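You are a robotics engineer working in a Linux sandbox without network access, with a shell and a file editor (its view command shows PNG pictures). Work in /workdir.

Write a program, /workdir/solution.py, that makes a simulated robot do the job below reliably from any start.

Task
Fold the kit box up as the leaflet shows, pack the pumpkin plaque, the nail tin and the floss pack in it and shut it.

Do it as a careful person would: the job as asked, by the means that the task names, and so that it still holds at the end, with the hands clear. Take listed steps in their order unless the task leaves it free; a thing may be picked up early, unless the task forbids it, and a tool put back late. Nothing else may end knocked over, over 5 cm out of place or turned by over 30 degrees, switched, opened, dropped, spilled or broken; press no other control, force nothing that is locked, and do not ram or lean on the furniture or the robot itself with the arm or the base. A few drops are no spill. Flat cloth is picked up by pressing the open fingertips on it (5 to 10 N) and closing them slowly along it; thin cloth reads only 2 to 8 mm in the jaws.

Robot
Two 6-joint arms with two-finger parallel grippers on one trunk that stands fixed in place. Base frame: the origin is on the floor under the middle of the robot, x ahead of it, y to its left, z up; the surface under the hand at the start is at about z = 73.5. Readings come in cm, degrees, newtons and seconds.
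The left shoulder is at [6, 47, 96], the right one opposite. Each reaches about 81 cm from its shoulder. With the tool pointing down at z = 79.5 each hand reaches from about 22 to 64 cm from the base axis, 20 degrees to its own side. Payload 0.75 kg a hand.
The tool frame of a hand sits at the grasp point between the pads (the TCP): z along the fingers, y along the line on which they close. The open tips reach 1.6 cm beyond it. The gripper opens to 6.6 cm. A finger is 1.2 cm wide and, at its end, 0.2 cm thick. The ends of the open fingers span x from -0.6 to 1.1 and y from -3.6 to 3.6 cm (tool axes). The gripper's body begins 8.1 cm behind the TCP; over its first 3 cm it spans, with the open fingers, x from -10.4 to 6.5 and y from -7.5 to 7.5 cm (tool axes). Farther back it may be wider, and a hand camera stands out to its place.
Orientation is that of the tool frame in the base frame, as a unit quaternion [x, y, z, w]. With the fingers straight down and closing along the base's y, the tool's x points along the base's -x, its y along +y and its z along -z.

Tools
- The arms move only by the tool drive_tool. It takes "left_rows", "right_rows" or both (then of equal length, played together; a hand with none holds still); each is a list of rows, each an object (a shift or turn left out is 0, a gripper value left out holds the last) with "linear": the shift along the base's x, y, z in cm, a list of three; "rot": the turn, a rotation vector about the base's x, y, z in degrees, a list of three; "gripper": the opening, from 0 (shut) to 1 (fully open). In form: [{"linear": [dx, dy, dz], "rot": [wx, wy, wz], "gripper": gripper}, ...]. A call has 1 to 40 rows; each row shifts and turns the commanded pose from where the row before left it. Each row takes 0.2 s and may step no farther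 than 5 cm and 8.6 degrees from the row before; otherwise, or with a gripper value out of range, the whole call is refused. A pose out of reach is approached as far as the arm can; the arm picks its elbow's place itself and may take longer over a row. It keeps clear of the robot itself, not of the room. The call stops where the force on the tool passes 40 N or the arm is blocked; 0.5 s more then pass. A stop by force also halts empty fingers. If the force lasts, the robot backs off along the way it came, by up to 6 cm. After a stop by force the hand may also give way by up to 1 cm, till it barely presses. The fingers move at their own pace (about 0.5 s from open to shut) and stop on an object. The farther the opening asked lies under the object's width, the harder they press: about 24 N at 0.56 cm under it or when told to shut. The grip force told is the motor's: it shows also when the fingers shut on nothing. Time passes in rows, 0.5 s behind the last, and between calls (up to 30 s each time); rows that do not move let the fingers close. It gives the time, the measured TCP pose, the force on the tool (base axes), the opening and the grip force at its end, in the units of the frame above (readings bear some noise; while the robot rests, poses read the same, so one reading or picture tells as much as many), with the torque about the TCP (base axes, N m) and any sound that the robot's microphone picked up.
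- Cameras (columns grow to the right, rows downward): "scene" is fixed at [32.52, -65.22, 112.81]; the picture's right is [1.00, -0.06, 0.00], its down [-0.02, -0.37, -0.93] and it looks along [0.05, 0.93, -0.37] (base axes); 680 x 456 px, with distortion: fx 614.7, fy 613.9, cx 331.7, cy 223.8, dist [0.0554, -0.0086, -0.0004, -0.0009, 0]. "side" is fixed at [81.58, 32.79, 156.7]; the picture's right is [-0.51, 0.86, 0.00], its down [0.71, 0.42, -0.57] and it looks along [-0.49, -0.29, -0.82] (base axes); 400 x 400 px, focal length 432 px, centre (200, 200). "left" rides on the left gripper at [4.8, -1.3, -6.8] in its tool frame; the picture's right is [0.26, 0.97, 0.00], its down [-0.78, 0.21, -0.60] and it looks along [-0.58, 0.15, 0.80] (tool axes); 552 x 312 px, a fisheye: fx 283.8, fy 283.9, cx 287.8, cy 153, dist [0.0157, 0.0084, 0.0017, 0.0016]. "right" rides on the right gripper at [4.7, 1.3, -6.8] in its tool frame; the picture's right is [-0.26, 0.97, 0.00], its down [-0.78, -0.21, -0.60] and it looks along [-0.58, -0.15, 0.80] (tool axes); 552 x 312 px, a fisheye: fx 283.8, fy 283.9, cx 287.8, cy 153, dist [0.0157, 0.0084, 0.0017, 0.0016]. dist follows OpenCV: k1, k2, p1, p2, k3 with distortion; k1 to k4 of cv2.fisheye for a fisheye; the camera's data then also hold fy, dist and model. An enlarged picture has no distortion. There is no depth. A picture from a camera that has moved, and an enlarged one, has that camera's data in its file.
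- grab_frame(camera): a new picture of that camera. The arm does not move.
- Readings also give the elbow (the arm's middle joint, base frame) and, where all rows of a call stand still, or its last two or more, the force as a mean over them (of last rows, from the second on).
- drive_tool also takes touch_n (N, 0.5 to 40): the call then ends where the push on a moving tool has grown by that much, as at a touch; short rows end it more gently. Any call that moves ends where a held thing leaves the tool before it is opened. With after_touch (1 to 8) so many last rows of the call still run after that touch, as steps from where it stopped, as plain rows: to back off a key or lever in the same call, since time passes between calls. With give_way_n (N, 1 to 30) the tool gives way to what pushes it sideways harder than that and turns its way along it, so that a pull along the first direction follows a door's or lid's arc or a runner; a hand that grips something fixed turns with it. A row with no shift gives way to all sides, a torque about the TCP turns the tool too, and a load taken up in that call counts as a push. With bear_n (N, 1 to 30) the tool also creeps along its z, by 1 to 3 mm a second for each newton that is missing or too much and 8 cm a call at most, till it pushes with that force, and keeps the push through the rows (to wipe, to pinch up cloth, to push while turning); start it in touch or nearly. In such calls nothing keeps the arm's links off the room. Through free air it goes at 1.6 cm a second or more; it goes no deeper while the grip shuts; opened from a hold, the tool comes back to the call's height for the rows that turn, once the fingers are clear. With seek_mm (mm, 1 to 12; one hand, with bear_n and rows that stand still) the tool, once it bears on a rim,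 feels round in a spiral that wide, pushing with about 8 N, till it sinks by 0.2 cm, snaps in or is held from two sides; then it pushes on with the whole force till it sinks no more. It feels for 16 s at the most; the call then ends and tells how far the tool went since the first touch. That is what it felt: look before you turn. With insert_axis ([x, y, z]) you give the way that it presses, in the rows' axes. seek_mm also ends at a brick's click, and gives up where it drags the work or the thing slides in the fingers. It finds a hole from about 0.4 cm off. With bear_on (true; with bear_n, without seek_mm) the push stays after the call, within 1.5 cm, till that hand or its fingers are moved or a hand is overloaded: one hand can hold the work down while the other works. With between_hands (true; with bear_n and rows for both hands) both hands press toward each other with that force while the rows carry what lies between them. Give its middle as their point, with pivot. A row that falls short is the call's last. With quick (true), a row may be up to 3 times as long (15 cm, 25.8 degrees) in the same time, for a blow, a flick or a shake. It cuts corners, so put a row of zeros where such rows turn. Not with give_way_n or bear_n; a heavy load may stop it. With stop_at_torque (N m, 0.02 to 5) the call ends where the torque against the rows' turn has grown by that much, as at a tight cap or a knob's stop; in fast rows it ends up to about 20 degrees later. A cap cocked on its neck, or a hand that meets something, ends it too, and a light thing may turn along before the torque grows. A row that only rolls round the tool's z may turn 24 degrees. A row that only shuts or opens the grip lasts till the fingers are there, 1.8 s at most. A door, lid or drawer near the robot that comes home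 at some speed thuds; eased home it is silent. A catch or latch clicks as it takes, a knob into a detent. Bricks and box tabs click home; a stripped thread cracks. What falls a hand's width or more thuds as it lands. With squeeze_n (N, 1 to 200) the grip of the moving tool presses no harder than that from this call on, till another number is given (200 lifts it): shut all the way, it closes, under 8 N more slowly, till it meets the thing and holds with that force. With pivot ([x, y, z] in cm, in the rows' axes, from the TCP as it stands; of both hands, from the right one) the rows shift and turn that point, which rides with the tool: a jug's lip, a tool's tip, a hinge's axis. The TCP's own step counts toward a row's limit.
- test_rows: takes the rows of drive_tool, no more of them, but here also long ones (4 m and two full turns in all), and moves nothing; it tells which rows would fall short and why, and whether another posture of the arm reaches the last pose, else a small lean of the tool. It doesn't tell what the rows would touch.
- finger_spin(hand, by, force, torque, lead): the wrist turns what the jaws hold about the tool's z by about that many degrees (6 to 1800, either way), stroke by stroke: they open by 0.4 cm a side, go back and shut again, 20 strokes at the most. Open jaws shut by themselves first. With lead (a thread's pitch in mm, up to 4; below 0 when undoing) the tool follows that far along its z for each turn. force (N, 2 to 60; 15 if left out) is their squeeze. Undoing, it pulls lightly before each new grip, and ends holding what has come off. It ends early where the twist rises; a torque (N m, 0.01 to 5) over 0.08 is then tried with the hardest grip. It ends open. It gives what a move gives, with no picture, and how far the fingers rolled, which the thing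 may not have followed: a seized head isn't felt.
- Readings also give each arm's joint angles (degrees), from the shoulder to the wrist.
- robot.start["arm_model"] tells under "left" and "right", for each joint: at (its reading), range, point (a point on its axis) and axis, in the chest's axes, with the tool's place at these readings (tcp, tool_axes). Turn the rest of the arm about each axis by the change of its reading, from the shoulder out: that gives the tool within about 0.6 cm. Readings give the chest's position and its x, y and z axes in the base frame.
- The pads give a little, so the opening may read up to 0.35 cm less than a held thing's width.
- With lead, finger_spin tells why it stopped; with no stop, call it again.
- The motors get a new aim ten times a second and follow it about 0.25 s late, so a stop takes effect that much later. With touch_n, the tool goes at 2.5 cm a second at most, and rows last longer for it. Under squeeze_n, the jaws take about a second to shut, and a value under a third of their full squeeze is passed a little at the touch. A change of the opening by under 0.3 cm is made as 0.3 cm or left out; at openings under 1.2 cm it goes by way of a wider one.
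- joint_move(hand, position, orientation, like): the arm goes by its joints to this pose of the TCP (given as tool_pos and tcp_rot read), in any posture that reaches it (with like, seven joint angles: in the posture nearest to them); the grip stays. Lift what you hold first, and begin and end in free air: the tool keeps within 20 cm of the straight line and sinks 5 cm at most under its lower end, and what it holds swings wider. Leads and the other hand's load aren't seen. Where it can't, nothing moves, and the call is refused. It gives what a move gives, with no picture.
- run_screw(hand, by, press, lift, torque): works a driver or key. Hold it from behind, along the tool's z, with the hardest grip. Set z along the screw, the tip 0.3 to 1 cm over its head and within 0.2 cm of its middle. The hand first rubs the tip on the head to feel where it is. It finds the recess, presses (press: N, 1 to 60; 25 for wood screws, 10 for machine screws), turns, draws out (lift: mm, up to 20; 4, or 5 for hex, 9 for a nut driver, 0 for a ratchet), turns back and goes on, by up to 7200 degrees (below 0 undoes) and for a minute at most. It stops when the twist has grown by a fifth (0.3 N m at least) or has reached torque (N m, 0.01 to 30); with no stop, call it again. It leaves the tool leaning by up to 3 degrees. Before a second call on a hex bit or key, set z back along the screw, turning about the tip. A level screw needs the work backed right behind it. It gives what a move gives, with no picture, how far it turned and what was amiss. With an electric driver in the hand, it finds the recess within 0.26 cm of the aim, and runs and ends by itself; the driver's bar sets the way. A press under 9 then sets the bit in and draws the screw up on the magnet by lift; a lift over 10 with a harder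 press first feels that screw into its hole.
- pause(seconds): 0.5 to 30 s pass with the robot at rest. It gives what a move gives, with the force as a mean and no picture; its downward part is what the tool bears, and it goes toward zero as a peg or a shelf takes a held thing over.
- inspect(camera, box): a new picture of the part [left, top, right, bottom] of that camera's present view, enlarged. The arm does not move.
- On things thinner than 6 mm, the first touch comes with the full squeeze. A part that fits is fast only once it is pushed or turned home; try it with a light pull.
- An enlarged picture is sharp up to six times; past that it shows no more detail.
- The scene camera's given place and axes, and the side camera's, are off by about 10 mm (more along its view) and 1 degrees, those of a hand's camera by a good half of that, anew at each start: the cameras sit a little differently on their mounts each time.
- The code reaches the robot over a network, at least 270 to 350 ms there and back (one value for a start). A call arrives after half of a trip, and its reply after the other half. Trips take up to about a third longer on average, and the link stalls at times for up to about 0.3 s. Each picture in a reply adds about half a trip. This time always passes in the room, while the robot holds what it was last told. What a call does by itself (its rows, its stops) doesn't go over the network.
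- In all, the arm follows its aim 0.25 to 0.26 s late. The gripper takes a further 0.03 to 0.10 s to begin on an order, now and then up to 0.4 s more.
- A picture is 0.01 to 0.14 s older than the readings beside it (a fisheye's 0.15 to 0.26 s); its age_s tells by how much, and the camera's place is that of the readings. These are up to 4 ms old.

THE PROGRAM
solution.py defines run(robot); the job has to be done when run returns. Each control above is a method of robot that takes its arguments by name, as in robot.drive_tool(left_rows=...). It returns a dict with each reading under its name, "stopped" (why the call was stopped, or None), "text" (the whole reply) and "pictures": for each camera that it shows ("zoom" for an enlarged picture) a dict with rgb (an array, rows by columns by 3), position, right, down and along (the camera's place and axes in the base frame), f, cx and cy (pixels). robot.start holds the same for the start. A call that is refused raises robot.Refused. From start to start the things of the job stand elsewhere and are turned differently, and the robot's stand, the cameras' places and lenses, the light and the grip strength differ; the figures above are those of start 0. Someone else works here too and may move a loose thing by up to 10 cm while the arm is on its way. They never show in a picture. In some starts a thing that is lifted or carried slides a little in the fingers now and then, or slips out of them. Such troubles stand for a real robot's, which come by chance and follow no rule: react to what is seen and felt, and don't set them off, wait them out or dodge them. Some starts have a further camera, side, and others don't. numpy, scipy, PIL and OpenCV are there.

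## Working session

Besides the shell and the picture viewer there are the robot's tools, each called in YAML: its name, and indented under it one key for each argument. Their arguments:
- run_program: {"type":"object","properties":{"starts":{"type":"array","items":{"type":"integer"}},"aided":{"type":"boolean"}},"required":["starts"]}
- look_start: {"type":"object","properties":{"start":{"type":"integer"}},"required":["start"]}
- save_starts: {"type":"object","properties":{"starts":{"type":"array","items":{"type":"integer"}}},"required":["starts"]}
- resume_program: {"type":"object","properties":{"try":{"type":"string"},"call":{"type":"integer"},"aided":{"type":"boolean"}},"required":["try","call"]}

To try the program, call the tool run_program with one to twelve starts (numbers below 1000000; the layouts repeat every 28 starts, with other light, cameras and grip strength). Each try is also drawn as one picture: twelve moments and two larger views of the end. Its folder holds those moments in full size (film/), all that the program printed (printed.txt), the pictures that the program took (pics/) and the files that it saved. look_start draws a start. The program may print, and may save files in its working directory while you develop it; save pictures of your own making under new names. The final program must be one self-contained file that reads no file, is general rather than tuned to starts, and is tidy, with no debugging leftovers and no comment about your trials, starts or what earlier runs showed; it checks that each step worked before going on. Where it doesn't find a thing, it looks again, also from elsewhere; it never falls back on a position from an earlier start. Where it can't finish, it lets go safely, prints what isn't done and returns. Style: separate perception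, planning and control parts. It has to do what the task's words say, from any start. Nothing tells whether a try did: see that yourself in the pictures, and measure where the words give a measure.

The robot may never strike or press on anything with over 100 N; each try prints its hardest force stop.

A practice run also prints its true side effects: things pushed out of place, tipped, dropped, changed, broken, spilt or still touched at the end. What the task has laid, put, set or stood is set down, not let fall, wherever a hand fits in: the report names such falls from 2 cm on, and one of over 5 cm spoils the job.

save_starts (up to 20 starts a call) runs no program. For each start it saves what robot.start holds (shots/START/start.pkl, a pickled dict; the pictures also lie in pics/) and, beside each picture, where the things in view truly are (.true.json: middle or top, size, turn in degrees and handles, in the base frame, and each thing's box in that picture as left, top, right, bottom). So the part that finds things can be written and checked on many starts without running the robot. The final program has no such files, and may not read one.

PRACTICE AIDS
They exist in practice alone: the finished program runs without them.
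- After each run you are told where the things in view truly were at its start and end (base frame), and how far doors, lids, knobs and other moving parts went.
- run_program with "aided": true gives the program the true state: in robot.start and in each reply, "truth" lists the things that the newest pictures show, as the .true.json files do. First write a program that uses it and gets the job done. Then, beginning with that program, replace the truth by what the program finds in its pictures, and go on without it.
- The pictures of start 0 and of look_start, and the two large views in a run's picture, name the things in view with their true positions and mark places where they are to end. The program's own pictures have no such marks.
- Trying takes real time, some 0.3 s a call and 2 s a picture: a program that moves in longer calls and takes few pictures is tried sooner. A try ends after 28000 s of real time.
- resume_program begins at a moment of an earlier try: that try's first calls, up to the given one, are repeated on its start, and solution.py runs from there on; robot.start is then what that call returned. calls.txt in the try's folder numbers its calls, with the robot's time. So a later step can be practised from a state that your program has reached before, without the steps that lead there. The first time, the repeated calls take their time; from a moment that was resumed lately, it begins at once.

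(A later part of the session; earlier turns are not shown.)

```bash
cd /workdir && cat src/f_strokes.py src/f_strokes2.py
```

```text
# ================================================================ planning
# A way point: the hand's pose, the opening asked, and the force that the hand's point 'at' shall exert.
Step = namedtuple('Step', 'pose opening push at', defaults=(None, np.zeros(3), np.zeros(3)))


class Stroke:
    """Steps in the box frame: in through free air, at work, and back out. outcome is the angle it should leave."""

    def __init__(self, kind, entry, work, back, outcome=None, tool=None):
        self.kind, self.entry, self.work, self.back, self.outcome, self.tool = kind, entry, work, back, outcome, tool
        self.opening = entry[0].opening

    def poses(self):
        picks = np.linspace(0, len(self.work) - 1, min(len(self.work), 7)).round().astype(int)
        return np.array([step.pose for step in self.entry[:1] + [self.work[n] for n in picks]])


# ---------------------------------------------------------------- one-handed strokes
# One finger stands on the card and holds it down; the other moves a panel well past where it is to stay.
FLOOR, HOVER, ABOVE = 0.2, 1.2, 7.0
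FLIPS = (1, -1)
OVERBEND = {**dict.fromkeys(SIDES, 165), **dict.fromkeys(WINGS, 168), 'flap': 128, 'inner': 70}


def springs_back_to(angle):
    return 0.62 * (angle - 14)


def ray(degrees):
    """Direction (inward, up) of a panel that is folded up so far."""
    return np.array([-cos(degrees), sin(degrees)])


class Crease:
    """A hand across a hinge whose parent panel lies flat; it leans inward about its inner finger's end.

    flip tells which finger is the inner one.
    """
    FACE_LEAN, MOST_LEAN = 5.0, 38.0

    def __init__(self, hinge, angle, flip):
        self.frame, self.depth, self.angle, self.flip = PANELS[hinge].frame, PANELS[hinge].depth, angle, flip
        self.inset = min(6.15 - self.depth * cos(angle) - 0.1 * (angle > 5), self.depth + 0.7)

    def step(self, lean, opening, asked=None, press=0, height=FLOOR, short=0):
        axes, at = turn(Y, lean) @ downward(-90 * self.flip), Y * self.flip * opening / 2
        return Step(self.frame @ frame(axes, (self.inset - short, 0, height) - axes @ at), asked, -press * Z, at)

    def entry(self, lean):
        short = 0.8 * (self.inset > 2.2)
        return [self.step(lean, OPEN, OPEN, 0, *place) for place in ((ABOVE, short), (HOVER, short), (HOVER, 0))]

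    def unwinding(self, lean, opening):
        """Lets the panel spring back with the card still held down, and leaves."""
        openings = np.r_[opening, opening, np.linspace(opening, OPEN, 8)[1:], OPEN]
        leans, asked = lean * np.r_[1, np.linspace(0.9, 0, 9)], [None] * 3 + list(openings[2:])
        return ([self.step(*state, 12) for state in zip(leans, openings, asked)]
                + [self.step(0, OPEN, OPEN), self.step(0, OPEN, height=ABOVE)])

    def lifting(self):
        """Takes a low panel by its edge and rolls it up."""
        kind, lean, press = ('scoop', -1.2, 25) if self.angle < 5 else ('hoist', 0, 21)
        work = [self.step(lean, OPEN, None, press), self.step(23, 6), self.step(46, 6)]
        return Stroke(kind, self.entry(lean), work, [], self.angle + 18, self)

    def closing_way(self, last):
        """Angles, leans and openings by which the outer finger takes the panel as near to the last angle as it can."""
        way, inner = [], np.array([self.inset, FLOOR])
        for angle in np.linspace(self.angle, last, int(abs(last - self.angle) / 5) + 2):
            along, outward = ray(angle), ray(angle - 90)
            tip, edge = (radius * along + HALF_CARD * outward - inner for radius in (2.8, self.depth))
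            lean = np.clip(min(angle - 72, heading(tip[1], -tip[0])), 0, self.MOST_LEAN)
            closing, finger = turn(Z, -lean)[:2, :2].T
            opening = -edge @ closing - edge @ finger * np.tan(np.radians(self.FACE_LEAN))
            if angle - lean > 90 - self.FACE_LEAN:
                opening = (inner @ outward - HALF_CARD) / (closing @ outward)
                if (inner - opening * closing) @ along < 2.0 or edge @ closing > -0.2:
                    break
            way.append((angle, lean, opening))
        return way

    def closing(self, last):
        """Shuts the fingers on a standing panel, so that it folds over inward."""
        way = self.closing_way(last)
        work = [self.step(0, OPEN, None, 18)] + [self.step(lean, wide - 0.15, wide - 0.5, 18) for _, lean, wide in way]
        back = [state[1:] for state in way[::-2] if state[0] >= min(110, way[-1][0])]
        back = [self.step(lean, wide, wide, 14) for lean, wide in back] + self.unwinding(*back[-1])
        return Stroke('press', self.entry(0), work, back, max(springs_back_to(way[-1][0] - 8), self.angle))

    def nudging(self):
        """Pushes a wall that has sagged back upright."""
        work = [self.step(2, wide, wide, 14) for wide in np.linspace(OPEN, self.inset + 0.1, 5)]
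        back = work[-2::-1] + [self.step(2, OPEN), self.step(2, OPEN, height=ABOVE)]
        return Stroke('press', self.entry(2), work, back, 86)


class Corner:
    """A hand at the foot of an ear on a standing side: one finger is the anchor, the other sweeps the ear round.

    Points are given as (inward from the side, inward along the side), from the ear's hinge.
    """

    def __init__(self, ear, angles, flip):
        signs = np.sign(PANELS[ear].hinge[:2])
        self.origin, self.axes, self.flip = signs * (7.65, 7.35), np.diag(-signs), flip
        self.angle, self.overhang = angles[ear], max(5 * cos(angles[PANELS[ear].parent]), 0)

    @staticmethod
    def along(angle):
        return np.array([sin(angle), -cos(angle)])

    def step(self, anchor, point, lean, press=0, height=FLOOR):
        anchor, point = (self.origin + self.axes @ place for place in (anchor, point))
        opening, toward = min(norm(anchor - point) / cos(lean), OPEN), heading(*(anchor - point)[::-1])
        axes, at = downward(toward - 90 * self.flip, lean, toward), Y * self.flip * opening / 2
        return Step(frame(axes, (*anchor, height) - axes @ at), opening, -press * Z, at)

    def stroke(self, anchor, way, press, clearance, outcome):
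        start, lean = way[0]
        entry = [self.step(anchor - clearance, start - clearance, lean, 0, ABOVE), self.step(anchor, start, lean, 0, HOVER)]
        back = [self.step(anchor, *state, 0.65 * press) for state in way[:1:-2] + way[1:2]]
        back += [self.step(anchor, *way[1], 0, height) for height in (FLOOR, ABOVE)]
        return Stroke('press', entry, [self.step(anchor, *state, press) for state in way], back, outcome)

    def straddle(self, radius):
        inward = self.along(self.angle + 90)
        start = radius * self.along(self.angle) - inward * (self.overhang * max(inward[0], 0) + 0.5)
        return start + OPEN * inward, [(start, 2)], 1.2 * inward

    def pinching(self):
        """Shuts the fingers while turning with the ear, which stays square between them."""
        anchor, way, clearance = self.straddle(3.0)
        for angle in np.arange(self.angle - 4, 175, 5):
            inward = self.along(angle + 90)
            if anchor @ inward < 0.45:
                break
            way.append((anchor - (anchor @ inward + 0.1) * inward, 3))
        return self.stroke(anchor, way, 20, clearance, self.angle + 18)

    def pivoting(self):
        """Swings the ear past the anchor."""
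        anchor, way, clearance = self.straddle(5.2)
        for gain in np.arange(-4, 175 - self.angle, 6):
            point = self.along(self.angle + gain) * np.interp(gain, (0, 30, 100), (5.2, 4.4, 4.0))
            if self.angle + gain > 110 and (norm(point - anchor) > OPEN or point[0] < 2.7):
                break
            way.append((point, np.interp(gain, (0, 30), (3, 9))))
        return self.stroke(anchor, way, 20, clearance, 72)

    def tucking(self):
        """Lays the ear against its side."""
        start = 4.2 * self.along(self.angle) - 0.8 * self.along(self.angle + 90)
        anchor = np.array([6.3, min(3.2, start[1] + np.sqrt(6.5 ** 2 - (6.3 - start[0]) ** 2))])
        way = [(self.along(angle) * np.interp(angle, (self.angle, 170), (4.2, 3.7)),
                np.interp(angle, (self.angle, 110, 160), (3, 8, 22))) for angle in np.linspace(self.angle - 4, 172, 19)]
        return self.stroke(anchor, [(start, 2)] + way, 14, 0, 94)


def folding_stroke(hinge, angles, flip):
    """The stroke that takes a hinge on from where it stands."""
    angle = angles[hinge]
    if hinge in EARS:
        corner = Corner(hinge, angles, flip)
        return corner.pinching() if angle < 33 else corner.pivoting() if angle < 55 else corner.tucking()
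    if angle < 30:
        return Crease(hinge, angle, flip).lifting()
    if any(angles[ear] > 25 for ear in EARS if PANELS[ear].parent == hinge):
        return Crease(hinge, angle - 4, flip).nudging()
    return Crease(hinge, angle, flip).closing(OVERBEND[hinge])


# ---------------------------------------------------------------- two-handed strokes
# The left hand works from the lid's end of the box, the right one from its front.
def fingertip(flip, x, lean, y, z, ahead=0, down=0):
    """The shut hand's end, y behind the front hinge, pushing toward the lid and down."""
    return Step(frame(downward(90 - 90 * flip, lean, 90), (x, y - 7.65, z)), 0, np.array([0, ahead, -down]))


def under_inner_wall(flip, lean, front, top, inner, radius, ahead=0, down=0):
    way = front + top + inner
    edge, flank = 5.31 * ray(front) + 0.68 * ray(front + top) + 4.98 * ray(way), max(way, 114 + lean)
    return fingertip(flip, 3, lean, *(edge - (4.98 - radius) * ray(flank) + 0.35 * ray(flank - 90)), ahead, down)


def raising_front(angles, flip):
    """The right hand raises the front wall, rolls the inner wall over and presses on the ridge between them."""
    inner, states = min(angles['inner'], 45), []
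    if angles['front'] < 25:
        states = [(-30, 0, 0, inner, 3.4), (-30, 8, 4, inner + 9, 3.4), (-30, 25, 8, 48, 3.3, 2), (-30, 45, 9, 52, 3.3, 3),
                  (-30, 68, 9, 52, 3.3, 3), (-32, 45, 3, inner, 3.3), (-40, 20, 0, inner, 3.3)]
    states += [(-46, max(angles['front'] - 15, 22), 0, inner, 1)]
    states += [(-50, front, front / 23, inner + front / 15, 1, front / 30) for front in (55, 75, 91)
               if front > angles['front'] - 10]
    work = [under_inner_wall(flip, *state) for state in states]
    work += [fingertip(flip, 3, -50, *state) for state in ((1.6, 6.5, 3, 4), (2.0, 5.8, 3, 8), (2.0, 5.5, 5, 18))]
    entry = [Step(shifted(work[0].pose, shift), 0) for shift in ((0, -1.2, 4), (0, -1.2, 0))]
    back = [fingertip(flip, 3, *state) for state in ((-50, 2.1, 5.5), (-50, 1.5, 7.5), (-45, -3, 11))]
    seating = [fingertip(flip, 3, -50, 2.1, 5.1, 3, down) for down in (24, 30)]
    return Stroke('front', entry, work, back, tool=seating)


def pushing_inner_wall(flip):
    """The left hand pins the base, and later pushes the inner wall home."""
    pin = [fingertip(flip, 0, 24, 8.2, z, 0, down) for z, down in ((ABOVE, 0), (1.8, 0), (0.3, 22))]
    way = [(5, 7), (4.4, 4.6, 0, 3), (4.05, 3.6, -2, 4), (3.1, 2.55, -4, 4), (2.4, 2.1, -5, 3), (1.85, 1.85, -6, 3),
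           (1.4, 1.7, -6, 3), (1.0, 1.6, -7, 3), (0.8, 1.6, -9, 3), (0.6, 1.6, -11, 3)]
    over = [fingertip(flip, 0, *state) for state in ((24, 8.2, 0.3), (24, 8.2, 4), (36, 8.2, 8))]
    back = [fingertip(flip, 0, *state) for state in ((44, 1.5, 1.6), (44, 4, 2.5), (38, 8, 10))]
    return Stroke('front', pin[:2], pin[2:] + [fingertip(flip, 0, 44, *state) for state in way], back, tool=over)


def face_grasp(name, angles, flip, tilt):
    """The hand's pose with a standing panel between its fingers, tilted about the line on which they close."""
    axes = turn(Z, tilt) @ turn(Y, -90) @ downward(-90 * flip)
    return panel_frames(angles)[name] @ PANELS[name].frame @ frame(axes, (2.1 - PANELS[name].depth) * X)


def leading(poses):
    """Takes a panel by its faces at the first pose, and lets go of it at the last."""
    entry = [Step(poses[0] @ frame(origin=-depth * Z), 3.2) for depth in (6, 3, 0)]
    back = [Step(poses[-1] @ frame(origin=-depth * Z), 3.2) for depth in (0, 0, 0, 7)]
    return Stroke('lead', entry, [Step(pose, 0) for pose in poses], back)


def sliding(poses):
    """Presses on the flat blank at the first pose, and lifts off at the last."""
    work = [Step(poses[0], OPEN, -14 * Z)] + [
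        Step(after, OPEN, 14 * (0.3 * unit((after - before)[:3, 3]) - Z)) for before, after in zip(poses, poses[1:])]
    entry = [Step(shifted(poses[0], height * Z), OPEN) for height in (ABOVE, HOVER)]
    return Stroke('slide', entry, work, [Step(shifted(poses[-1], height * Z), OPEN) for height in (0, ABOVE)])


def lifting_lid(wing, angles, flip):
    """The left hand takes a wing by its faces and swings the lid up with it, which creases the back wall."""
    grasp = face_grasp(wing, angles, flip, 38 * np.sign(PANELS[wing].hinge[0]))
    return leading([about(PANELS['back'].hinge, X, angle - angles['back']) @ grasp
                    for angle in np.r_[np.linspace(angles['back'], 92, 19), np.linspace(92, 55, 9)[1:]]])


def lid_finger(flip, lean, place, push):
    """The open left hand, with one finger's end at this place (y, z); the other one backs the wall up."""
    axes, at = downward(90 - 90 * flip, lean, 90), -3.2 * flip * Y
    return Step(frame(axes, np.r_[0, place] - axes @ at), 6.4, np.r_[0, push], at)


def behind_lid(flip, back, lid, radius, lean, force=0):
    outward = ray(270 - back - lid)
    gap = 0.25 + max(0, (14.25 - radius) * np.tan(np.radians(114 - back - lid - lean)))
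    place = (7.65, 0) + 5.3 * ray(180 - back) + radius * ray(180 - back - lid) + gap * outward
    return lid_finger(flip, lean, place, -force * (outward if back + lid < 140 else ray(90)))


def upon_lid(flip, lid, force):
    return lid_finger(flip, 39, (3.0, 5.3 + (4.65 * cos(lid) + 0.25) / sin(lid)), (0, -force))


def upon_flap(flip, lid, flap, force=0):
    _, y, z = apply(panel_frames({**FLAT, 'back': 90, 'lid': lid, 'flap': flap})['flap'], (0, 30, -0.35))
    return fingertip(flip, 0, -55, y + 7.65, z, *(force * ray(lid + flap)))


LOWERING = np.array([61, 63, 65, 65, 67, 69, 71, 71, 73, 75, 77, 77])
LidSteps = namedtuple('LidSteps', 'before lowering after')


def lowering_lid(back, lid, flip):
    """The left hand pushes the lid over from these angles and lowers it."""
    states = [(40, 0, 11, 48), (60, 0, 10, 45), (80, 2, 8, 45), (90, 14, 6, 42, 3), (90, 35, 5.6, 40, 2),
              (90, 50, 5.6, 39, 2), (90, 58, 5.6, 39, 3)]
    lid = min(lid, 50)
    states = [(back - 6, lid, np.interp(back + lid, (45, 100), (11, 6)), 48)] + [
        (state[0], max(state[1], lid), *state[2:]) for state in states if state[0] > min(back, 85)]
    before = [behind_lid(flip, *state) for state in states] + [upon_lid(flip, 59, 3)]
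    steps = LidSteps(before, [upon_lid(flip, angle + 2, 6) for angle in LOWERING], [upon_lid(flip, 84, 6)])
    entry = [Step(before[0].pose @ frame(origin=-depth * Z), 6.4) for depth in (7, 0)]
    back = [upon_lid(flip, 84, 0), Step(shifted(steps.after[0].pose, 6 * Z))]
    return Stroke('lid', entry, before + steps.after, back, tool=steps)


def guiding_flap(flap, flip):
    """The right hand holds the box by its ridge, then leads the flap in behind it, and presses the lid flush."""
    def tips(*states):
        return [fingertip(flip, 0, *state) for state in states]

    before = tips((-50, 2, 5.4), (-50, 1.0, 5.9), (-55, -1.2, 6.5), (-55, -3, 8.8))
    before += [upon_flap(flip, 59, min(flap, 80) + gain) for gain in (-20, 0)]
    before += [upon_flap(flip, 59, angle, 5) for angle in (85, 100, 114)]
    lowering = [upon_flap(flip, lid, np.interp(lid, (71, 77), (114, 106)), 5) for lid in LOWERING]
    after = tips((-55, 0, 6.6), (-55, -1, 8), (-50, 1.6, 9), (-50, 1.7, 7), (-50, 1.7, 5.5, 0, 5), (-50, 1.7, 5.3, 0, 12))
    hold = tips((-50, 1.8, 6.3), (-50, 2.0, 5.4, 0, 6), (-50, 2.0, 5.1, 1, 20))
    return Stroke('lid', tips((-50, 0.5, 9)), hold, tips((-50, 1.7, 5.6), (-50, 1.0, 7.5), (-40, -6, 12)),
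                  tool=LidSteps(before, lowering, after))


# ---------------------------------------------------------------- grasps of an item
Grasp = namedtuple('Grasp', 'pose width')
Haul = namedtuple('Haul', 'margin side grasp goal')


def grasps(item, yaws, leans):
    """The hand's poses in the item's frame; it leans only about the line on which it closes."""
    return [Grasp(frame(downward(yaw) @ turn(Y, lean), (0.45 + 0.5 * abs(sin(lean)) - ITEM_HEIGHT) * Z),
                  2 * item.half[0 if yaw % 180 else 1]) for yaw in yaws for lean in leans]


def setting_down(item):
    """Strokes, one for each way round, that stand for putting the item in its slot."""
    steps = [Step(item.slot @ grasp.pose, grasp.width + 0.8) for grasp in grasps(item, (0, 180), [0])]
    return [Stroke('pack', [step._replace(pose=shifted(step.pose, ABOVE * Z))], [step], []) for step in steps]


def room_inside(item, pose):
    """How far the item, at this pose in the box frame, keeps from where the lid's wings and flap come down."""
    corners = apply(pose, item.top)[:, :2]
    return min((corners - (-6.6, -6.2)).min(), ((6.6, 6.9) - corners).min())
```

```bash
cd /workdir && cat src/g_plan.py src/h_ctrl.py
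```

```text
# ---------------------------------------------------------------- routes, viewpoints and places
def lowest_point(poses):
    balls = hand_balls(OPEN)
    return (apply(poses[..., None, :, :], balls[:, :3])[..., 2] - balls[:, 3]).min(-1)


def cheapest_ways(start, toll):
    """On a grid with a toll for each cell: the cost of getting to each cell, and a function that gives the way."""
    moves = grid(*[(-1, 0, 1)] * 3)
    lengths, cost = norm(moves, axis=-1), np.full(toll.shape, 1e6)
    cost[start] = 0
    for _ in range(sum(toll.shape)):
        cost = np.minimum(cost, ndimage.grey_erosion(cost, structure=-lengths, mode='constant', cval=1e6) + toll)

    def way_to(goal):
        way = [goal]
        while way[-1] != start:
            around = np.clip(way[-1] + moves.reshape(-1, 3).astype(int), 0, np.array(toll.shape) - 1)
            total = cost[tuple(around.T)] + np.where(np.all(around == way[-1], 1), np.inf, lengths.ravel())
            way.append(tuple(around[total.argmin()]))
        return way[::-1]

    return cost, way_to


class Planner:
    """Plans for the arms as they stand, among the room's obstacles and the items on the table."""
    PLACES = (24, 50, 1.5), (0, 36, 2), (-40, 85, 8)
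    SPOTS = grid(np.arange(24, 47, 2), np.arange(-12, 31, 2), np.arange(0, 360, 30)).reshape(-1, 3)
    ATTITUDES = np.array([downward(yaw) @ turn(Y, pitch) @ turn(X, roll)
                          for yaw in range(0, 360, 30) for pitch in (0, 20, 38) for roll in (-20, 0, 20)])

    def __init__(self, arms):
        self.arms, self.room, self.items = arms, Room(), {}

    def blocks(self, besides=None):
        return [(pose, item.half) for item, pose in self.items.items() if item is not besides]

    def distance(self, points, blocks=None):
        blocks = self.blocks() if blocks is None else blocks
        return np.min([self.room.distance(points)] + [block_distance(*block, points) for block in blocks], 0)

    def margin(self, side, poses, opening=OPEN, least_bend=20, blocks=None):
        """The least room that an arm has to spare on the way through these poses (the last axis of poses)."""
        q, balls = self.arms[side].calibration.readings(poses), hand_balls(opening)
        clearance = self.distance(apply(poses[..., None, :, :], balls[:, :3]), blocks) - balls[:, 3]
        wraps = np.any(np.abs(np.diff(q, axis=-2)) > 180, (-1, -2))
        return np.minimum(leeway(side, q, least_bend), clearance.min(-1)).min(-1) - 20 * wraps

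    def route(self, side, goal, floor):
        """Poses by which the hand rises over the floor's height, swings over by its joints and comes down."""
        calibration, routes = self.arms[side].calibration, []
        ends = calibration.readings(np.array([self.arms[side].aim(), goal]))

        def raised(q, height, by_shoulder):
            poses = calibration.hand(q)
            rise = np.maximum(height - lowest_point(poses), 0)[:, None]
            if by_shoulder:
                return q - np.degrees(rise / norm((poses[:, :3, 3] - shoulder(side))[:, :2], axis=1)[:, None]) * np.eye(6)[1]
            q = calibration.readings(shifted(poses, rise * Z))
            return q + np.maximum(25 - q[:, 2:3], 0) * (0, -0.5, 1, 0, -0.5, 0)

        for height, by_shoulder in itertools.product(np.linspace(floor, max(floor, TABLE + TALLEST + 2), 4), (False, True)):
            slopes = [raised(ends, level, by_shoulder) for level in (height - 12, height - 8, height - 4)]
            across = raised(np.linspace(*raised(ends, height, by_shoulder), 11), height, by_shoulder)
            q = np.vstack([[pair[0] for pair in slopes], across, [pair[1] for pair in slopes[::-1]], ends[1:]])
            way = calibration.hand(q[np.r_[np.abs(np.diff(q, axis=0)).max(1) > 0.1, True]])
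            room = self.margin(side, way[1:-1], least_bend=0) if len(way) > 2 else 1
            routes.append((min(room, 0.5) - 0.005 * height - 0.1 * by_shoulder, [*way[:-1], goal]))
        return max(routes, key=lambda route: route[0])[1]

    # ------------------------------------------------------------ where to look from
    def viewpoint(self, side, target, axes, distance):
        """The hand's poses with these axes from which its camera sees the target so far away, clear of the fingers."""
        ahead = apply(self.arms[side].calibration.lens, distance * unit(np.array([0, -0.15, 1])))
        return frame(axes, target - axes @ ahead)

    def nearest_clear(self, side, pose):
        """This pose, drawn toward the free air in front of the shoulder as far as is needed."""
        free = np.array([31, -30 * SIGN[side], TABLE + TALLEST + 3])
        poses = shifted(pose, np.linspace(0, 1, 30)[:, None] * (free - pose[:3, 3]))
        return poses[np.minimum(self.margin(side, poses[:, None], least_bend=10), 1).argmax()]

    def outlook(self, side, target, distance, floor, taken, doubt):
        """A pose to look at the target from, apart from the views taken; doubt rates a view that might be had."""
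        arm = self.arms[side]
        poses = np.vstack([self.viewpoint(side, target, self.ATTITUDES, distance + more) for more in (0, 7)])
        cameras = poses @ arm.calibration.lens
        lacks = [0.5 - self.margin(side, poses[:, None], least_bend=12), floor - lowest_point(poses)]
        lacks += [1 - norm((cameras - view.camera)[:, :3, 3], axis=1) / 14 for view in taken]
        cost = 30 * np.maximum(lacks, 0).sum(0) + np.abs(arm.calibration.readings(poses) - arm.q).max(1) / 150
        cost[len(self.ATTITUDES):] += 1
        return poses[min(np.argsort(cost)[:45], key=lambda n: cost[n] + doubt(arm.view.seen_from(cameras[n])))]

    # ------------------------------------------------------------ where to have the box
    def margins(self, side, strokes, boxes):
        return np.array([self.margin(side, boxes[..., None, :, :] @ stroke.poses(), stroke.opening) for stroke in strokes])

    def best(self, side, strokes, box):
        return strokes[self.margins(side, strokes, box).argmax()]

    def clearance(self, boxes, states):
        """The room round the box at these poses, with its hinges in any of the states."""
        points = np.vstack([apply(border_frames(panel_frames(angles)), BORDER_POINT)[::5] for angles in states])
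        return self.distance(apply(boxes[..., None, :, :], points)).min(-1)

    def fitness(self, boxes, needs, states):
        """The margin that all needs leave at these poses; a need is a side and the strokes that it may choose from."""
        margins = [self.margins(side, strokes, boxes).max(0) for side, strokes in needs]
        return np.min(margins + [self.clearance(boxes, [state]) + 1 for state in states], 0)

    def moving(self, box, angles, needs, states, wishes):
        """The stroke (base frame) by which the left hand takes the box to a fit place; also that pose and its fitness.

        The box is led by a standing panel; while it is flat it can only be slid, without turning.
        """
        grips = [(leading, face_grasp(name, angles, flip, tilt)) for name in SIDES + WINGS if 48 < angles[name] < 110
                 for flip in FLIPS for tilt in (0, -25, 25)]
        if max(angles[name] for name in SIDES) < 70:
            grips += [(sliding, frame(downward(yaw), (0, 2, FLOOR))) for yaw in (0, 90, 180, 270)]
        places = grid(*[now + step * np.arange(min((low - now) // step, 0), max((high - now) // step, 0) + 1)
                        for now, (low, high, step) in zip(place_of(box), self.PLACES)])
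        boxes, plans = lying(places, BOX_LEVEL), []
        start = np.unravel_index(norm(places - place_of(box), axis=-1).argmin(), places.shape[:3])
        fitness, tight = self.fitness(boxes, needs, states), np.maximum(1.5 - self.clearance(boxes, [angles]), 0)
        worth = np.minimum(fitness, 2.2) + 0.1 * np.minimum(fitness, 6)
        if wishes:
            worth += 0.5 * np.clip(self.fitness(boxes, wishes, []), -3, 2)
        for kind, grip in grips:
            short = np.maximum(0.7 - self.margin('left', (boxes @ grip)[..., None, :, :]), 0)
            turning = (kind is sliding) * np.abs(places[..., 2] - places[start][2])
            cost, way_to = cheapest_ways(start, 6 * tight ** 2 + 40 * short + 100 * turning)
            merit = worth - 0.03 * cost - 3 * short[start] - 0.5 * grip[2, 2] - 0.02 * norm(grip[:2, 3]) - (kind is sliding)
            goal = np.unravel_index(merit.argmax(), merit.shape)
            plans.append((merit[goal], kind, grip, way_to(goal)))
        _, kind, grip, way = max(plans, key=lambda plan: plan[0])
        return kind([boxes[cell] @ grip for cell in way]), boxes[way[-1]], fitness[way[-1]]

    # ------------------------------------------------------------ how to get an item to its slot
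    def haul(self, item, box):
        """The item's next move: into its slot if a hand can do that, else to a spot from which one can."""
        source, blocks = self.items[item], self.blocks(item)
        around = blocks + [(box @ frame(origin=(0, 11.9, 5.4)), np.array([8.0, 19.9, 5.4]))]
        inside = room_inside(item, inv(box) @ source) > -2

        def room(side, grasp, poses, blocks):
            hands = np.stack([shifted(poses, ABOVE * Z), poses], -3) @ grasp.pose
            return np.minimum(self.margin(side, hands, grasp.width + 1.2, blocks=blocks), 2.5)

        def onward(poses, blocks):
            return [Haul(np.minimum(room(side, grasp, poses, blocks), room(side, grasp, goal, [])), side, grasp, goal)
                    for side in SIGN for grasp in grasps(item, (0, 180), [0])
                    for goal in box @ item.slot @ frame(turn(Z, [0, 180]))]

        direct = max(onward(source, blocks if inside else around), key=lambda haul: haul.margin)
        if direct.margin > 0.2 or inside:
            return direct
        spots = lying(self.SPOTS, ITEM_TOP)
        free = self.distance(apply(spots[:, None], item.top - Z), around).min(1)
        worth = np.minimum(np.max([haul.margin for haul in onward(spots, around)], 0), free - 1)
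        worth -= 0.01 * norm((spots - source)[:, :3, 3], axis=1)
        takes = [(room(side, grasp, source, around) - 0.02 * heading(abs(grasp.pose[0, 2]) + abs(grasp.pose[1, 2]), 1)
                  - 0.3 * (grasp.width > 2 * item.half[1]), side, grasp)
                 for side in SIGN for grasp in grasps(item, (0, 90, 180, 270), (0, -15, 15, -28, 28, -40, 40))]
        relays = []
        for margin, side, grasp in sorted(takes, key=lambda take: -take[0])[:4]:
            margins = np.minimum(worth, room(side, grasp, spots, around))
            relays.append(Haul(min(margin, margins.max()), side, grasp, spots[margins.argmax()]))
        return max([direct] + relays, key=lambda haul: haul.margin)


# ================================================================ control
class Trouble(Exception):
    """A step did not go as planned."""


class Link:
    """The robot, with its newest readings and the number of clicks heard."""

    def __init__(self, robot):
        self.robot, self.readings, self.clicks = robot, robot.start, 0

    def call(self, tool, **arguments):
        try:
            self.readings = getattr(self.robot, tool)(**arguments)
        except self.robot.Refused as refusal:
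            raise Trouble(f'{tool} was refused: {refusal}') from None
        self.clicks += self.readings['text'].count('click')
        return self.readings

    def drive(self, ways, carrying=False, **options):
        """Drive each arm through its way, a row for each step; gives the number of rows that were done."""
        reply = self.call('drive_tool', **{arm.side + '_rows': list(map(arm.row, way)) for arm, way in ways.items()},
                          **options)
        stop = reply['stopped'] or next((reply[key] for key in reply if 'out of reach' in key), None)
        if not stop:
            return max(map(len, ways.values()))
        for arm in ways:
            arm.restart(arm.told_pose())
        let_go = re.search(r'row (\d+).*held thing', str(stop))
        if let_go and not carrying:
            return max(int(let_go[1]) - 1, 1)
        raise Trouble(f'a move fell short: {stop}')


class Arm:
    """Drives one hand to true poses, making up for calibration, sag, friction and the joints' softness.

    Steps are given in the frame 'base'.
    """
    STIFFNESS = np.array([0.75, 5, 4, 1, 2, 0.5])
    FRICTION = np.array([0.02, 0.75, 0.38, 0.1, 0.2, 0.1])

    def __init__(self, link, side):
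        self.link, self.side, self.base, self.squeeze = link, side, np.eye(4), 200
        self.view = View(link.robot.start['pictures'][side])
        self.calibration = Calibration(side, inv(self.told_pose()) @ self.view.told)
        self.restart(self.told_pose())

    def reading(self, name):
        return np.array(self.link.readings[f'{self.side}_{name}'], float)

    def told_pose(self):
        return frame(Rotation.from_quat(self.reading('tcp_rot')).as_matrix(), self.reading('tool_pos')) @ ENDS

    def pose(self):
        return self.calibration.hand(joint_angles(self.side, self.told_pose()))

    def aim(self):
        return self.calibration.hand(self.q)

    def opening(self):
        return float(self.reading('grip_width'))

    def force(self):
        """The force that the world exerts on the hand."""
        return self.reading('mean force' if f'{self.side}_mean force' in self.link.readings else 'ft_force')

    def torque_about(self, point):
        """The world's torque on the hand (N m, in the axes of base) about a point given in the hand's frame."""
        lever = self.told_pose()[:3, :3] @ (-ENDS[:3, 3] - point) / 100
        return (self.reading('ft_torque') + np.cross(lever, self.reading('ft_force'))) @ self.base[:3, :3]

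    def look(self, margin=5):
        picture = self.link.robot.grab_frame(camera=self.side)['pictures'][self.side]
        self.view = self.calibration.place_camera(View(picture, self.opening()), margin)
        self.view.balance()
        return self.view

    def restart(self, sent):
        """Go on from where the hand is, with this as the pose that the motors were last given."""
        self.sent, self.q = sent, joint_angles(self.side, self.told_pose())
        self.drag, self.strain, self.push, self.excess = np.zeros(6), np.zeros(6), np.zeros(3), 0.0

    def command(self, q):
        friction = self.FRICTION * self.drag * np.interp(norm(self.push), (0, 10), (1, 0.45))
        return links(self.side, q - sag(q, 1.22, 0.42) - (0, 0, 0, 0, 0.08, 0) + friction + self.strain)[2]

    def resync(self):
        """In free air: give the motors an absolute pose, so that their aim is known exactly."""
        self.restart(self.sent)
        tcp = self.command(self.q) @ inv(ENDS)
        self.link.call('joint_move', hand=self.side, position=tcp[:3, 3].tolist(),
                       orientation=Rotation.from_matrix(tcp[:3, :3]).as_quat().tolist(),
                       like=self.reading('joint angles').tolist())
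        self.sent = tcp @ ENDS

    def trim(self):
        """In free air: take what is left of the tracking error into the next rows."""
        self.sent, self.excess = self.command(joint_angles(self.side, self.told_pose())), 0.0

    def row(self, step):
        q, push = self.calibration.readings(self.base @ step.pose), self.base[:3, :3] @ step.push
        axes, points, hand = links(self.side, q)
        strain = np.sum(axes * np.cross(apply(hand, step.at) - points, push), 1) / 100 / self.STIFFNESS
        self.drag = np.clip(self.drag + (q - self.q + 0.3 * (strain - self.strain)) / 0.06, -1, 1)
        self.q, self.strain, self.push = q, strain, push
        before, after = self.sent @ inv(ENDS), self.command(q) @ inv(ENDS)
        shift, swing = (after - before)[:3, 3], rotvec(after[:3, :3] @ before[:3, :3].T)
        share = 1 / max(norm(shift) / 4.9, norm(swing) / 8.5, 1)
        self.sent = frame(turn(swing, share) @ before[:3, :3], before[:3, 3] + share * shift) @ ENDS
        row = {'linear': (share * shift).tolist(), 'rot': (share * swing).tolist()}
        return row if step.opening is None else {**row, 'gripper': float(np.clip(step.opening / OPEN, 0, 1))}

    def move(self, *steps, speed=2.5, spin=6.0, rest=0, squeeze=None, **options):
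        """Go straight through the steps (speed in cm and spin in degrees a row), then rest for so many rows."""
        way, start, push = [], inv(self.base) @ self.aim(), self.push @ self.base[:3, :3]
        for step in steps:
            swing = rotvec(step.pose[:3, :3] @ start[:3, :3].T)
            first, last = apply(start, step.at), apply(step.pose, step.at)
            joints = np.ptp(self.calibration.readings(self.base @ np.array([start, step.pose])), axis=0).max()
            count = int(np.ceil(max(norm(last - first) / speed, norm(swing) / spin, min(joints, 90) / (1.5 * spin),
                                    norm(step.push - push) / 8, 0.5) - 0.01))
            for part in np.arange(1, count + 1) / count:
                axes = turn(swing, part) @ start[:3, :3]
                pose = frame(axes, first + part * (last - first) - axes @ step.at)
                way.append(step._replace(pose=pose, push=push + part * (step.push - push)))
            start, push = step.pose, step.push
        way += way[-1:] * rest
        if squeeze not in (None, self.squeeze):
            self.squeeze = options['squeeze_n'] = squeeze
        while way:
            way = way[self.link.drive({self: way[:40]}, **options):]

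    def bear(self, *steps, **options):
        """Move while pressing down; what the force then reads beyond the push is eased in later steps."""
        self.move(*[step._replace(push=step.push + self.excess * Z) for step in steps], **options)
        self.excess = np.clip(self.excess + 0.6 * (self.force() + steps[-1].push)[2], -7, 7)

    def follow(self, route, opening, **options):
        """Go along a route in free air; the fingers take the opening once the hand has risen."""
        self.base = np.eye(4)
        risen = min(np.argmax(lowest_point(np.array(route)) > TABLE + 6), len(route) - 2)
        self.move(*[Step(pose, opening if n > risen else None) for n, pose in enumerate(route)],
                  speed=3.2, spin=7, rest=1, **options)
```

```bash
cd /workdir && cat src/i_crew.py src/j_look.py
```

```text
# ---------------------------------------------------------------- strokes carried out
def land(arm, stroke):
    arm.move(*stroke.entry, rest=1, squeeze=200)
    arm.trim()
    first = stroke.work[0]
    arm.bear(first._replace(push=0 * Z), first._replace(push=first.push / 2), speed=0.6)


def catch_edge(arm, crease, lean, press):
    """Rock the hand till its outer finger just touches the table, and take the flat card's edge with it."""
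    def rock(by, tries, opening, force, done, rest=0):
        for n in range(1, tries + 1):
            arm.bear(crease.step(lean + n * by, opening, None, force), rest=rest)
            if done(arm.torque_about(crease.step(0, arm.opening()).at) @ crease.frame[:3, 1]):
                break
        return lean + n * by

    lean = rock(-0.6, 10, OPEN, 0.7 * press, lambda load: load > 0.4, rest=1) + 0.5
    lean = rock(0.3, 4, OPEN, press, lambda load: load < 0.2)
    arm.bear(crease.step(lean, 6.3, 5.2, press), rest=5, squeeze=4)
    lean = rock(-0.4, 6, 6.3, press, lambda load: load > 0.5) + 2.5
    arm.bear(crease.step(lean, 6.3, None, press), spin=1)
    arm.bear(crease.step(lean, 6.3, None, press), rest=3, squeeze=12)


def roll_up(arm, stroke):
    crease, press = stroke.tool, norm(stroke.work[0].push)
    if stroke.kind == 'scoop':
        catch_edge(arm, crease, -1.2, press)
    else:
        arm.bear(stroke.work[0])
        arm.bear(crease.step(0, 6.0, 5.2, press), rest=4, squeeze=12)
    for lean in (5, 14, 24, 35, 46) if stroke.kind == 'scoop' else (14, 30, 46):
        arm.bear(crease.step(lean, arm.opening(), arm.opening() - 0.7, press), spin=2.5)
    arm.move(*crease.unwinding(46, arm.opening()))


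def press_through(arm, stroke):
    pace = {'speed': 1.0, 'spin': 4.0} if stroke.kind == 'slide' else {}
    arm.bear(stroke.work[0])
    for n in range(1, len(stroke.work), 7):
        arm.bear(*stroke.work[n:n + 7], rest=1, **pace)
    arm.move(*stroke.back)


def lead(arm, stroke):
    arm.trim()
    arm.move(*stroke.entry, rest=1, speed=1.5)
    arm.move(stroke.work[0], rest=4, squeeze=15)
    if arm.opening() > 1:
        raise Trouble('the card was not grasped by its faces')
    arm.move(*stroke.work, rest=1, speed=1.5, spin=4.5)
    arm.move(*stroke.back)


class Crew:
    """Both arms. floor is the height over which a hand is clear of the box."""

    def __init__(self, link, arms, planner):
        self.link, self.arms, self.planner = link, arms, planner
        self.floor, self.parked = TABLE + 7.5, set()

    def travel(self, side, pose, opening=OPEN, beside=False, **options):
        """Take a hand to a pose; the other one gets out of the way first unless it is to work beside it."""
        if not beside:
            self.park(*set(SIGN) - {side})
        self.parked.discard(side)
        self.arms[side].follow(self.planner.route(side, pose, self.floor), opening, **options)

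    def park(self, side):
        if side not in self.parked:
            self.travel(side, frame(downward(), (27, -42 * SIGN[side], TABLE + TALLEST + 2)), beside=True)
            self.parked.add(side)

    def enter(self, side, stroke, base, beside=False):
        self.travel(side, base @ stroke.entry[0].pose, stroke.opening, beside)
        self.arms[side].base = base
        return self.arms[side]

    def withdraw(self):
        """After a mishap: let go, back out along the fingers and find the arms' bearings again."""
        for side in set(SIGN) - self.parked:
            arm = self.arms[side]
            arm.base = np.eye(4)
            for way in (-arm.pose()[:3, 2], Z, Z):
                try:
                    arm.restart(arm.told_pose())
                    arm.move(Step(shifted(arm.aim(), 0.2 * way), OPEN if arm.opening() > 0.15 else None), rest=3)
                    arm.move(Step(shifted(arm.aim(), np.clip(self.floor - lowest_point(arm.aim()), 1, 9) * way)), rest=1)
                    arm.resync()
                    break
                except Trouble:
                    continue

    def perform(self, stroke, base):
        """A stroke of the left hand alone."""
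        arm = self.enter('left', stroke, base)
        if stroke.kind == 'lead':
            return lead(arm, stroke)
        land(arm, stroke)
        (press_through if stroke.tool is None else roll_up)(arm, stroke)

    def lock_front(self, pushing, raising, boxes):
        """Gives whether the tabs were heard to click."""
        left = self.enter('left', pushing, boxes['left'])
        land(left, pushing)
        left.bear(pushing.work[0])
        right = self.enter('right', raising, boxes['right'], beside=True)
        right.move(*raising.entry, rest=1, squeeze=200)
        right.trim()
        clicks = self.link.clicks
        right.move(*raising.work, speed=0.8, rest=1)
        left.move(*pushing.tool, pushing.work[1], rest=1)
        left.trim()
        for step in pushing.work[2:]:
            if self.link.clicks == clicks:
                left.move(step, speed=0.6, rest=1)
        left.move(*pushing.back[:2])
        for step in raising.tool:
            right.bear(step, rest=2)
        left.move(*pushing.back[2:])
        right.move(*raising.back)
        return self.link.clicks > clicks

    def shut_lid(self, lifting, lowering, guiding, boxes):
        """lifting is None if the lid stands up already."""
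        right = self.enter('right', guiding, boxes['right'])
        right.trim()
        right.move(*guiding.work, speed=0.8, rest=1, squeeze=200)
        if lifting:
            lead(self.enter('left', lifting, boxes['left'], beside=True), lifting)
        self.floor = TABLE + 24
        left = self.enter('left', lowering, boxes['left'], beside=True)
        left.move(*lowering.entry, rest=1, squeeze=200)
        left.trim()
        left.move(*lowering.tool.before, speed=1.0, rest=1)
        right.move(*guiding.tool.before[:4], speed=1.0, rest=1)
        right.move(*guiding.tool.before[4:], speed=0.6, rest=1)
        self.link.drive({left: lowering.tool.lowering, right: guiding.tool.lowering})
        right.move(*guiding.tool.after[:3], speed=1.0)
        left.move(*lowering.tool.after, speed=0.6, rest=1)
        right.move(*guiding.tool.after[3:], speed=0.6, rest=2)
        left.move(*lowering.back)
        right.move(*guiding.back)

    def carry(self, haul, source):
        """Take an item from its pose to the haul's goal; the hand is above it already."""
        arm, width = self.arms[haul.side], haul.grasp.width
        source, goal = source @ haul.grasp.pose, haul.goal @ haul.grasp.pose

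        def holds():
            return arm.opening() > width - 1.3

        def lower(pose, opening=None):
            arm.move(Step(shifted(pose, 2.2 * Z), opening), rest=1, speed=1.5)
            arm.trim()
            arm.move(Step(pose), speed=0.5, rest=1, touch_n=14)

        def set_down(pose):
            arm.follow(self.planner.route(haul.side, shifted(pose, 6.3 * Z), TABLE + 6.7), None, carrying=True)
            if not holds():
                raise Trouble('the item slipped out')
            lower(pose)
            arm.move(Step(pose, arm.opening() + 0.9), rest=3)
            arm.move(Step(shifted(pose, ABOVE * Z)), speed=1.5)

        lower(source, min(width + 1.8, OPEN))
        arm.move(Step(source, 0), rest=5, squeeze=10)
        if not holds():
            raise Trouble('the item was not grasped')
        try:
            set_down(goal)
        except Trouble:
            if holds() and lowest_point(arm.pose()) > TABLE + 1.8:
                set_down(source)
            raise
        return True


# ================================================================ the job
class Lookout:
    """Moves the hands' cameras about, and keeps what is known of the box, the items and the room."""
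    STATIONS = {'left': [(30, 12, 0, 22), (30, 34, 0, 22), (42, 24, 0, 0), (42, 4, 0, -8)],
                'right': [(28, -34, 75, 0), (44, -34, 100, 0), (42, -10, 0, 0), (28, -12, 0, 20)]}
    ATTITUDES = {'left': [(0, 20, 0), (60, 20, 80), (0, 35, 90), (0, 15, -90), (-90, 30, 0), (-90, 30, 180),
                          (-170, 20, 170)],
                 'right': [(0, 25, -90), (50, 5, -120), (90, 25, -120), (140, 15, 180), (90, 10, 0), (-30, 35, -120)]}
    HAUNTS = [(28, -14), (42, -16), (54, -6), (52, 10), (36, 2), (28, 14), (42, 26)]

    def __init__(self, crew):
        self.crew, self.arms, self.planner = crew, crew.arms, crew.planner
        self.box, self.angles, self.fresh = lying((35, 15, 0), BOX_LEVEL), dict(FLAT), set()

    def believe(self, box, angles):
        self.box, self.angles = box, angles
        self.crew.floor = TABLE + max(np.vstack(panel_outlines(angles))[:, 2].max(), 5) + 2.5

    def look_from(self, side, pose, margin=5):
        self.crew.travel(side, pose)
        return self.arms[side].look(margin)

    def survey(self, side):
        """Pictures of the table from above all that stands on it."""
        poses = [frame(downward(yaw, lean), (x, y, TABLE + TALLEST + 2)) for x, y, yaw, lean in self.STATIONS[side]]
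        return [self.look_from(side, self.planner.nearest_clear(side, pose), 30) for pose in poses]

    def calibrate(self, side, target):
        """Find the errors of an arm and its camera from pictures of the flat blank; gives these, and its pose."""
        arm, box, sightings, views = self.arms[side], self.box, [], []
        for attitude in self.ATTITUDES[side]:
            pose = self.planner.viewpoint(side, apply(box, target), downward(*attitude), 25 if views else 31)
            views.append(self.look_from(side, self.planner.nearest_clear(side, pose), 30))
            guess, _ = locate_box(views[-1:], box, FLAT, 4, 9)
            fit = fit_rims(views[-1:], guess, FLAT, [1.5] * 3 + [4] * 3, {}, 30 if len(sightings) < 3 else 20)
            if fit.share > 0.7 and fit.count > 70:
                sightings.append(arm.calibration.sighting(views[-1], fit))
                arm.calibration, box, _ = arm.calibration.refined(sightings, box)
        if len(sightings) < 4:
            raise Trouble(f'the {side} camera saw too little of the blank')
        fingers = copy.copy(views[0])
        fingers.rgb = np.percentile([view.rgb for view in views], 85, axis=0).astype(np.float32)
        arm.calibration, box, _ = arm.calibration.refined(sightings, box, fingers)
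        return views, box

    def map_room(self, views, witnesses):
        """Map the obstacles; space counts as free where so many views show it to be."""
        known = [apply(self.box, outline) for outline in panel_outlines(self.angles)]
        known += [apply(pose, face) for item, pose in self.planner.items.items() for face in item.faces]
        heights = [Room.heights_from(view, known) for side in views for view in views[side]]
        self.planner.room = Room(ndimage.grey_opening(np.sort(heights, 0)[witnesses - 1], 6))

    def set_up(self):
        views = {'left': self.survey('left')}
        self.box, _ = locate_box(views['left'], find_blank(views['left']), FLAT, 2, 6)
        self.map_room(views, 1)
        more, self.box = self.calibrate('left', (0, 2, 0))
        views['left'] = [self.arms['left'].calibration.place_camera(view, 8) for view in views['left'] + more]
        views['right'] = self.survey('right')
        self.map_room(views, 1)
        more, seen = self.calibrate('right', (0, -8, 0))
        right = self.arms['right']
        right.calibration = right.calibration.anchored(self.box @ inv(seen))
        views['right'] = [right.calibration.place_camera(view, 8) for view in views['right'] + more]
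        self.map_room(views, 2)
        for item in ITEMS:
            pose = item.find(views['left'] + views['right'], (40, 0, ITEM_TOP), 32)
            self.planner.items[item] = self.search(item, self.box) if pose is None else pose
        self.map_room(views, 2)

    def observe(self, ranges, side='left'):
        """Find the box's pose anew, and the angles of the hinges in ranges, which may stand anywhere in theirs."""
        views, hinges, found = [], list(ranges), False
        frames = panel_frames(self.angles)
        target = np.mean([apply(frames[name], PANELS[name].outline).mean(0) for name in hinges or ['base']], 0) * 0.6
        for attempt in range(4):
            lost = bool(views) and not found
            pose = self.planner.outlook(side, apply(self.box, target), 28 + 6 * lost, self.crew.floor, views,
                                        lambda view: doubt_left(views + [view], self.box, self.angles, hinges))
            views.append(self.look_from(side, pose))
            fit, lead = track_box(views, self.box, self.angles, ranges, *((15, 45) if lost else (4, 15)))
            found = fit.share > 0.6 and fit.count > 50
            if found:
                self.believe(fit.box, fit.angles)
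                self.fresh.update(hinges)
                if lead > 6 and doubt_left(views, self.box, self.angles, hinges) < 4 + 1.5 * len(hinges) or attempt > 1:
                    return
            elif lost:
                ranges = {**{name: (angle - 40, angle + 20) for name, angle in self.angles.items() if angle > 10}, **ranges}
        raise Trouble('the box is not as expected')

    def spot(self, item, near, taken=()):
        """Look for an item near a point, with the nearer hand; gives its pose or None, and the view."""
        side = min(SIGN, key=lambda side: norm(shoulder(side) - near) + 6 * SIGN[side])
        pose = self.planner.outlook(side, near, 26, self.crew.floor, taken, lambda view: 4 * view.camera[2, 2])
        view = self.look_from(side, pose)
        return item.find([view], near, 14), view

    def search(self, item, *likely):
        """Look for an item at its likely poses, then all over the table."""
        points = [(*pose[:2, 3], ITEM_TOP) for pose in likely]
        haunts = sorted(([x, y, ITEM_TOP] for x, y in self.HAUNTS), key=lambda point: norm(np.subtract(point, points[0])))
        views = []
        for near in np.array(points * 2 + haunts * 2):
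            pose, view = self.spot(item, near, views)
            views.append(view)
            if pose is not None and (norm(pose[:3, 3] - near) < 6 or (pose := self.spot(item, pose[:3, 3])[0]) is not None):
                return pose
        raise Trouble(f'the {item.name} was not found')

    def confirm(self, item, haul):
        """Look at an item from above its grasp, and note its pose; gives whether the haul still fits it."""
        before = self.planner.items[item]
        view = self.look_from(haul.side, shifted(before @ haul.grasp.pose, ABOVE * Z))
        pose = item.find([view], before[:3, 3], 3)
        if pose is None:
            self.planner.items[item] = self.search(item, before)
            return False
        self.planner.items[item] = pose = pose @ frame(turn(Z, 180 * (pose[:3, 0] @ before[:3, 0] < 0)))
        return norm(place_of(inv(before) @ pose) / (1.5, 1.5, 15)) < 1
```

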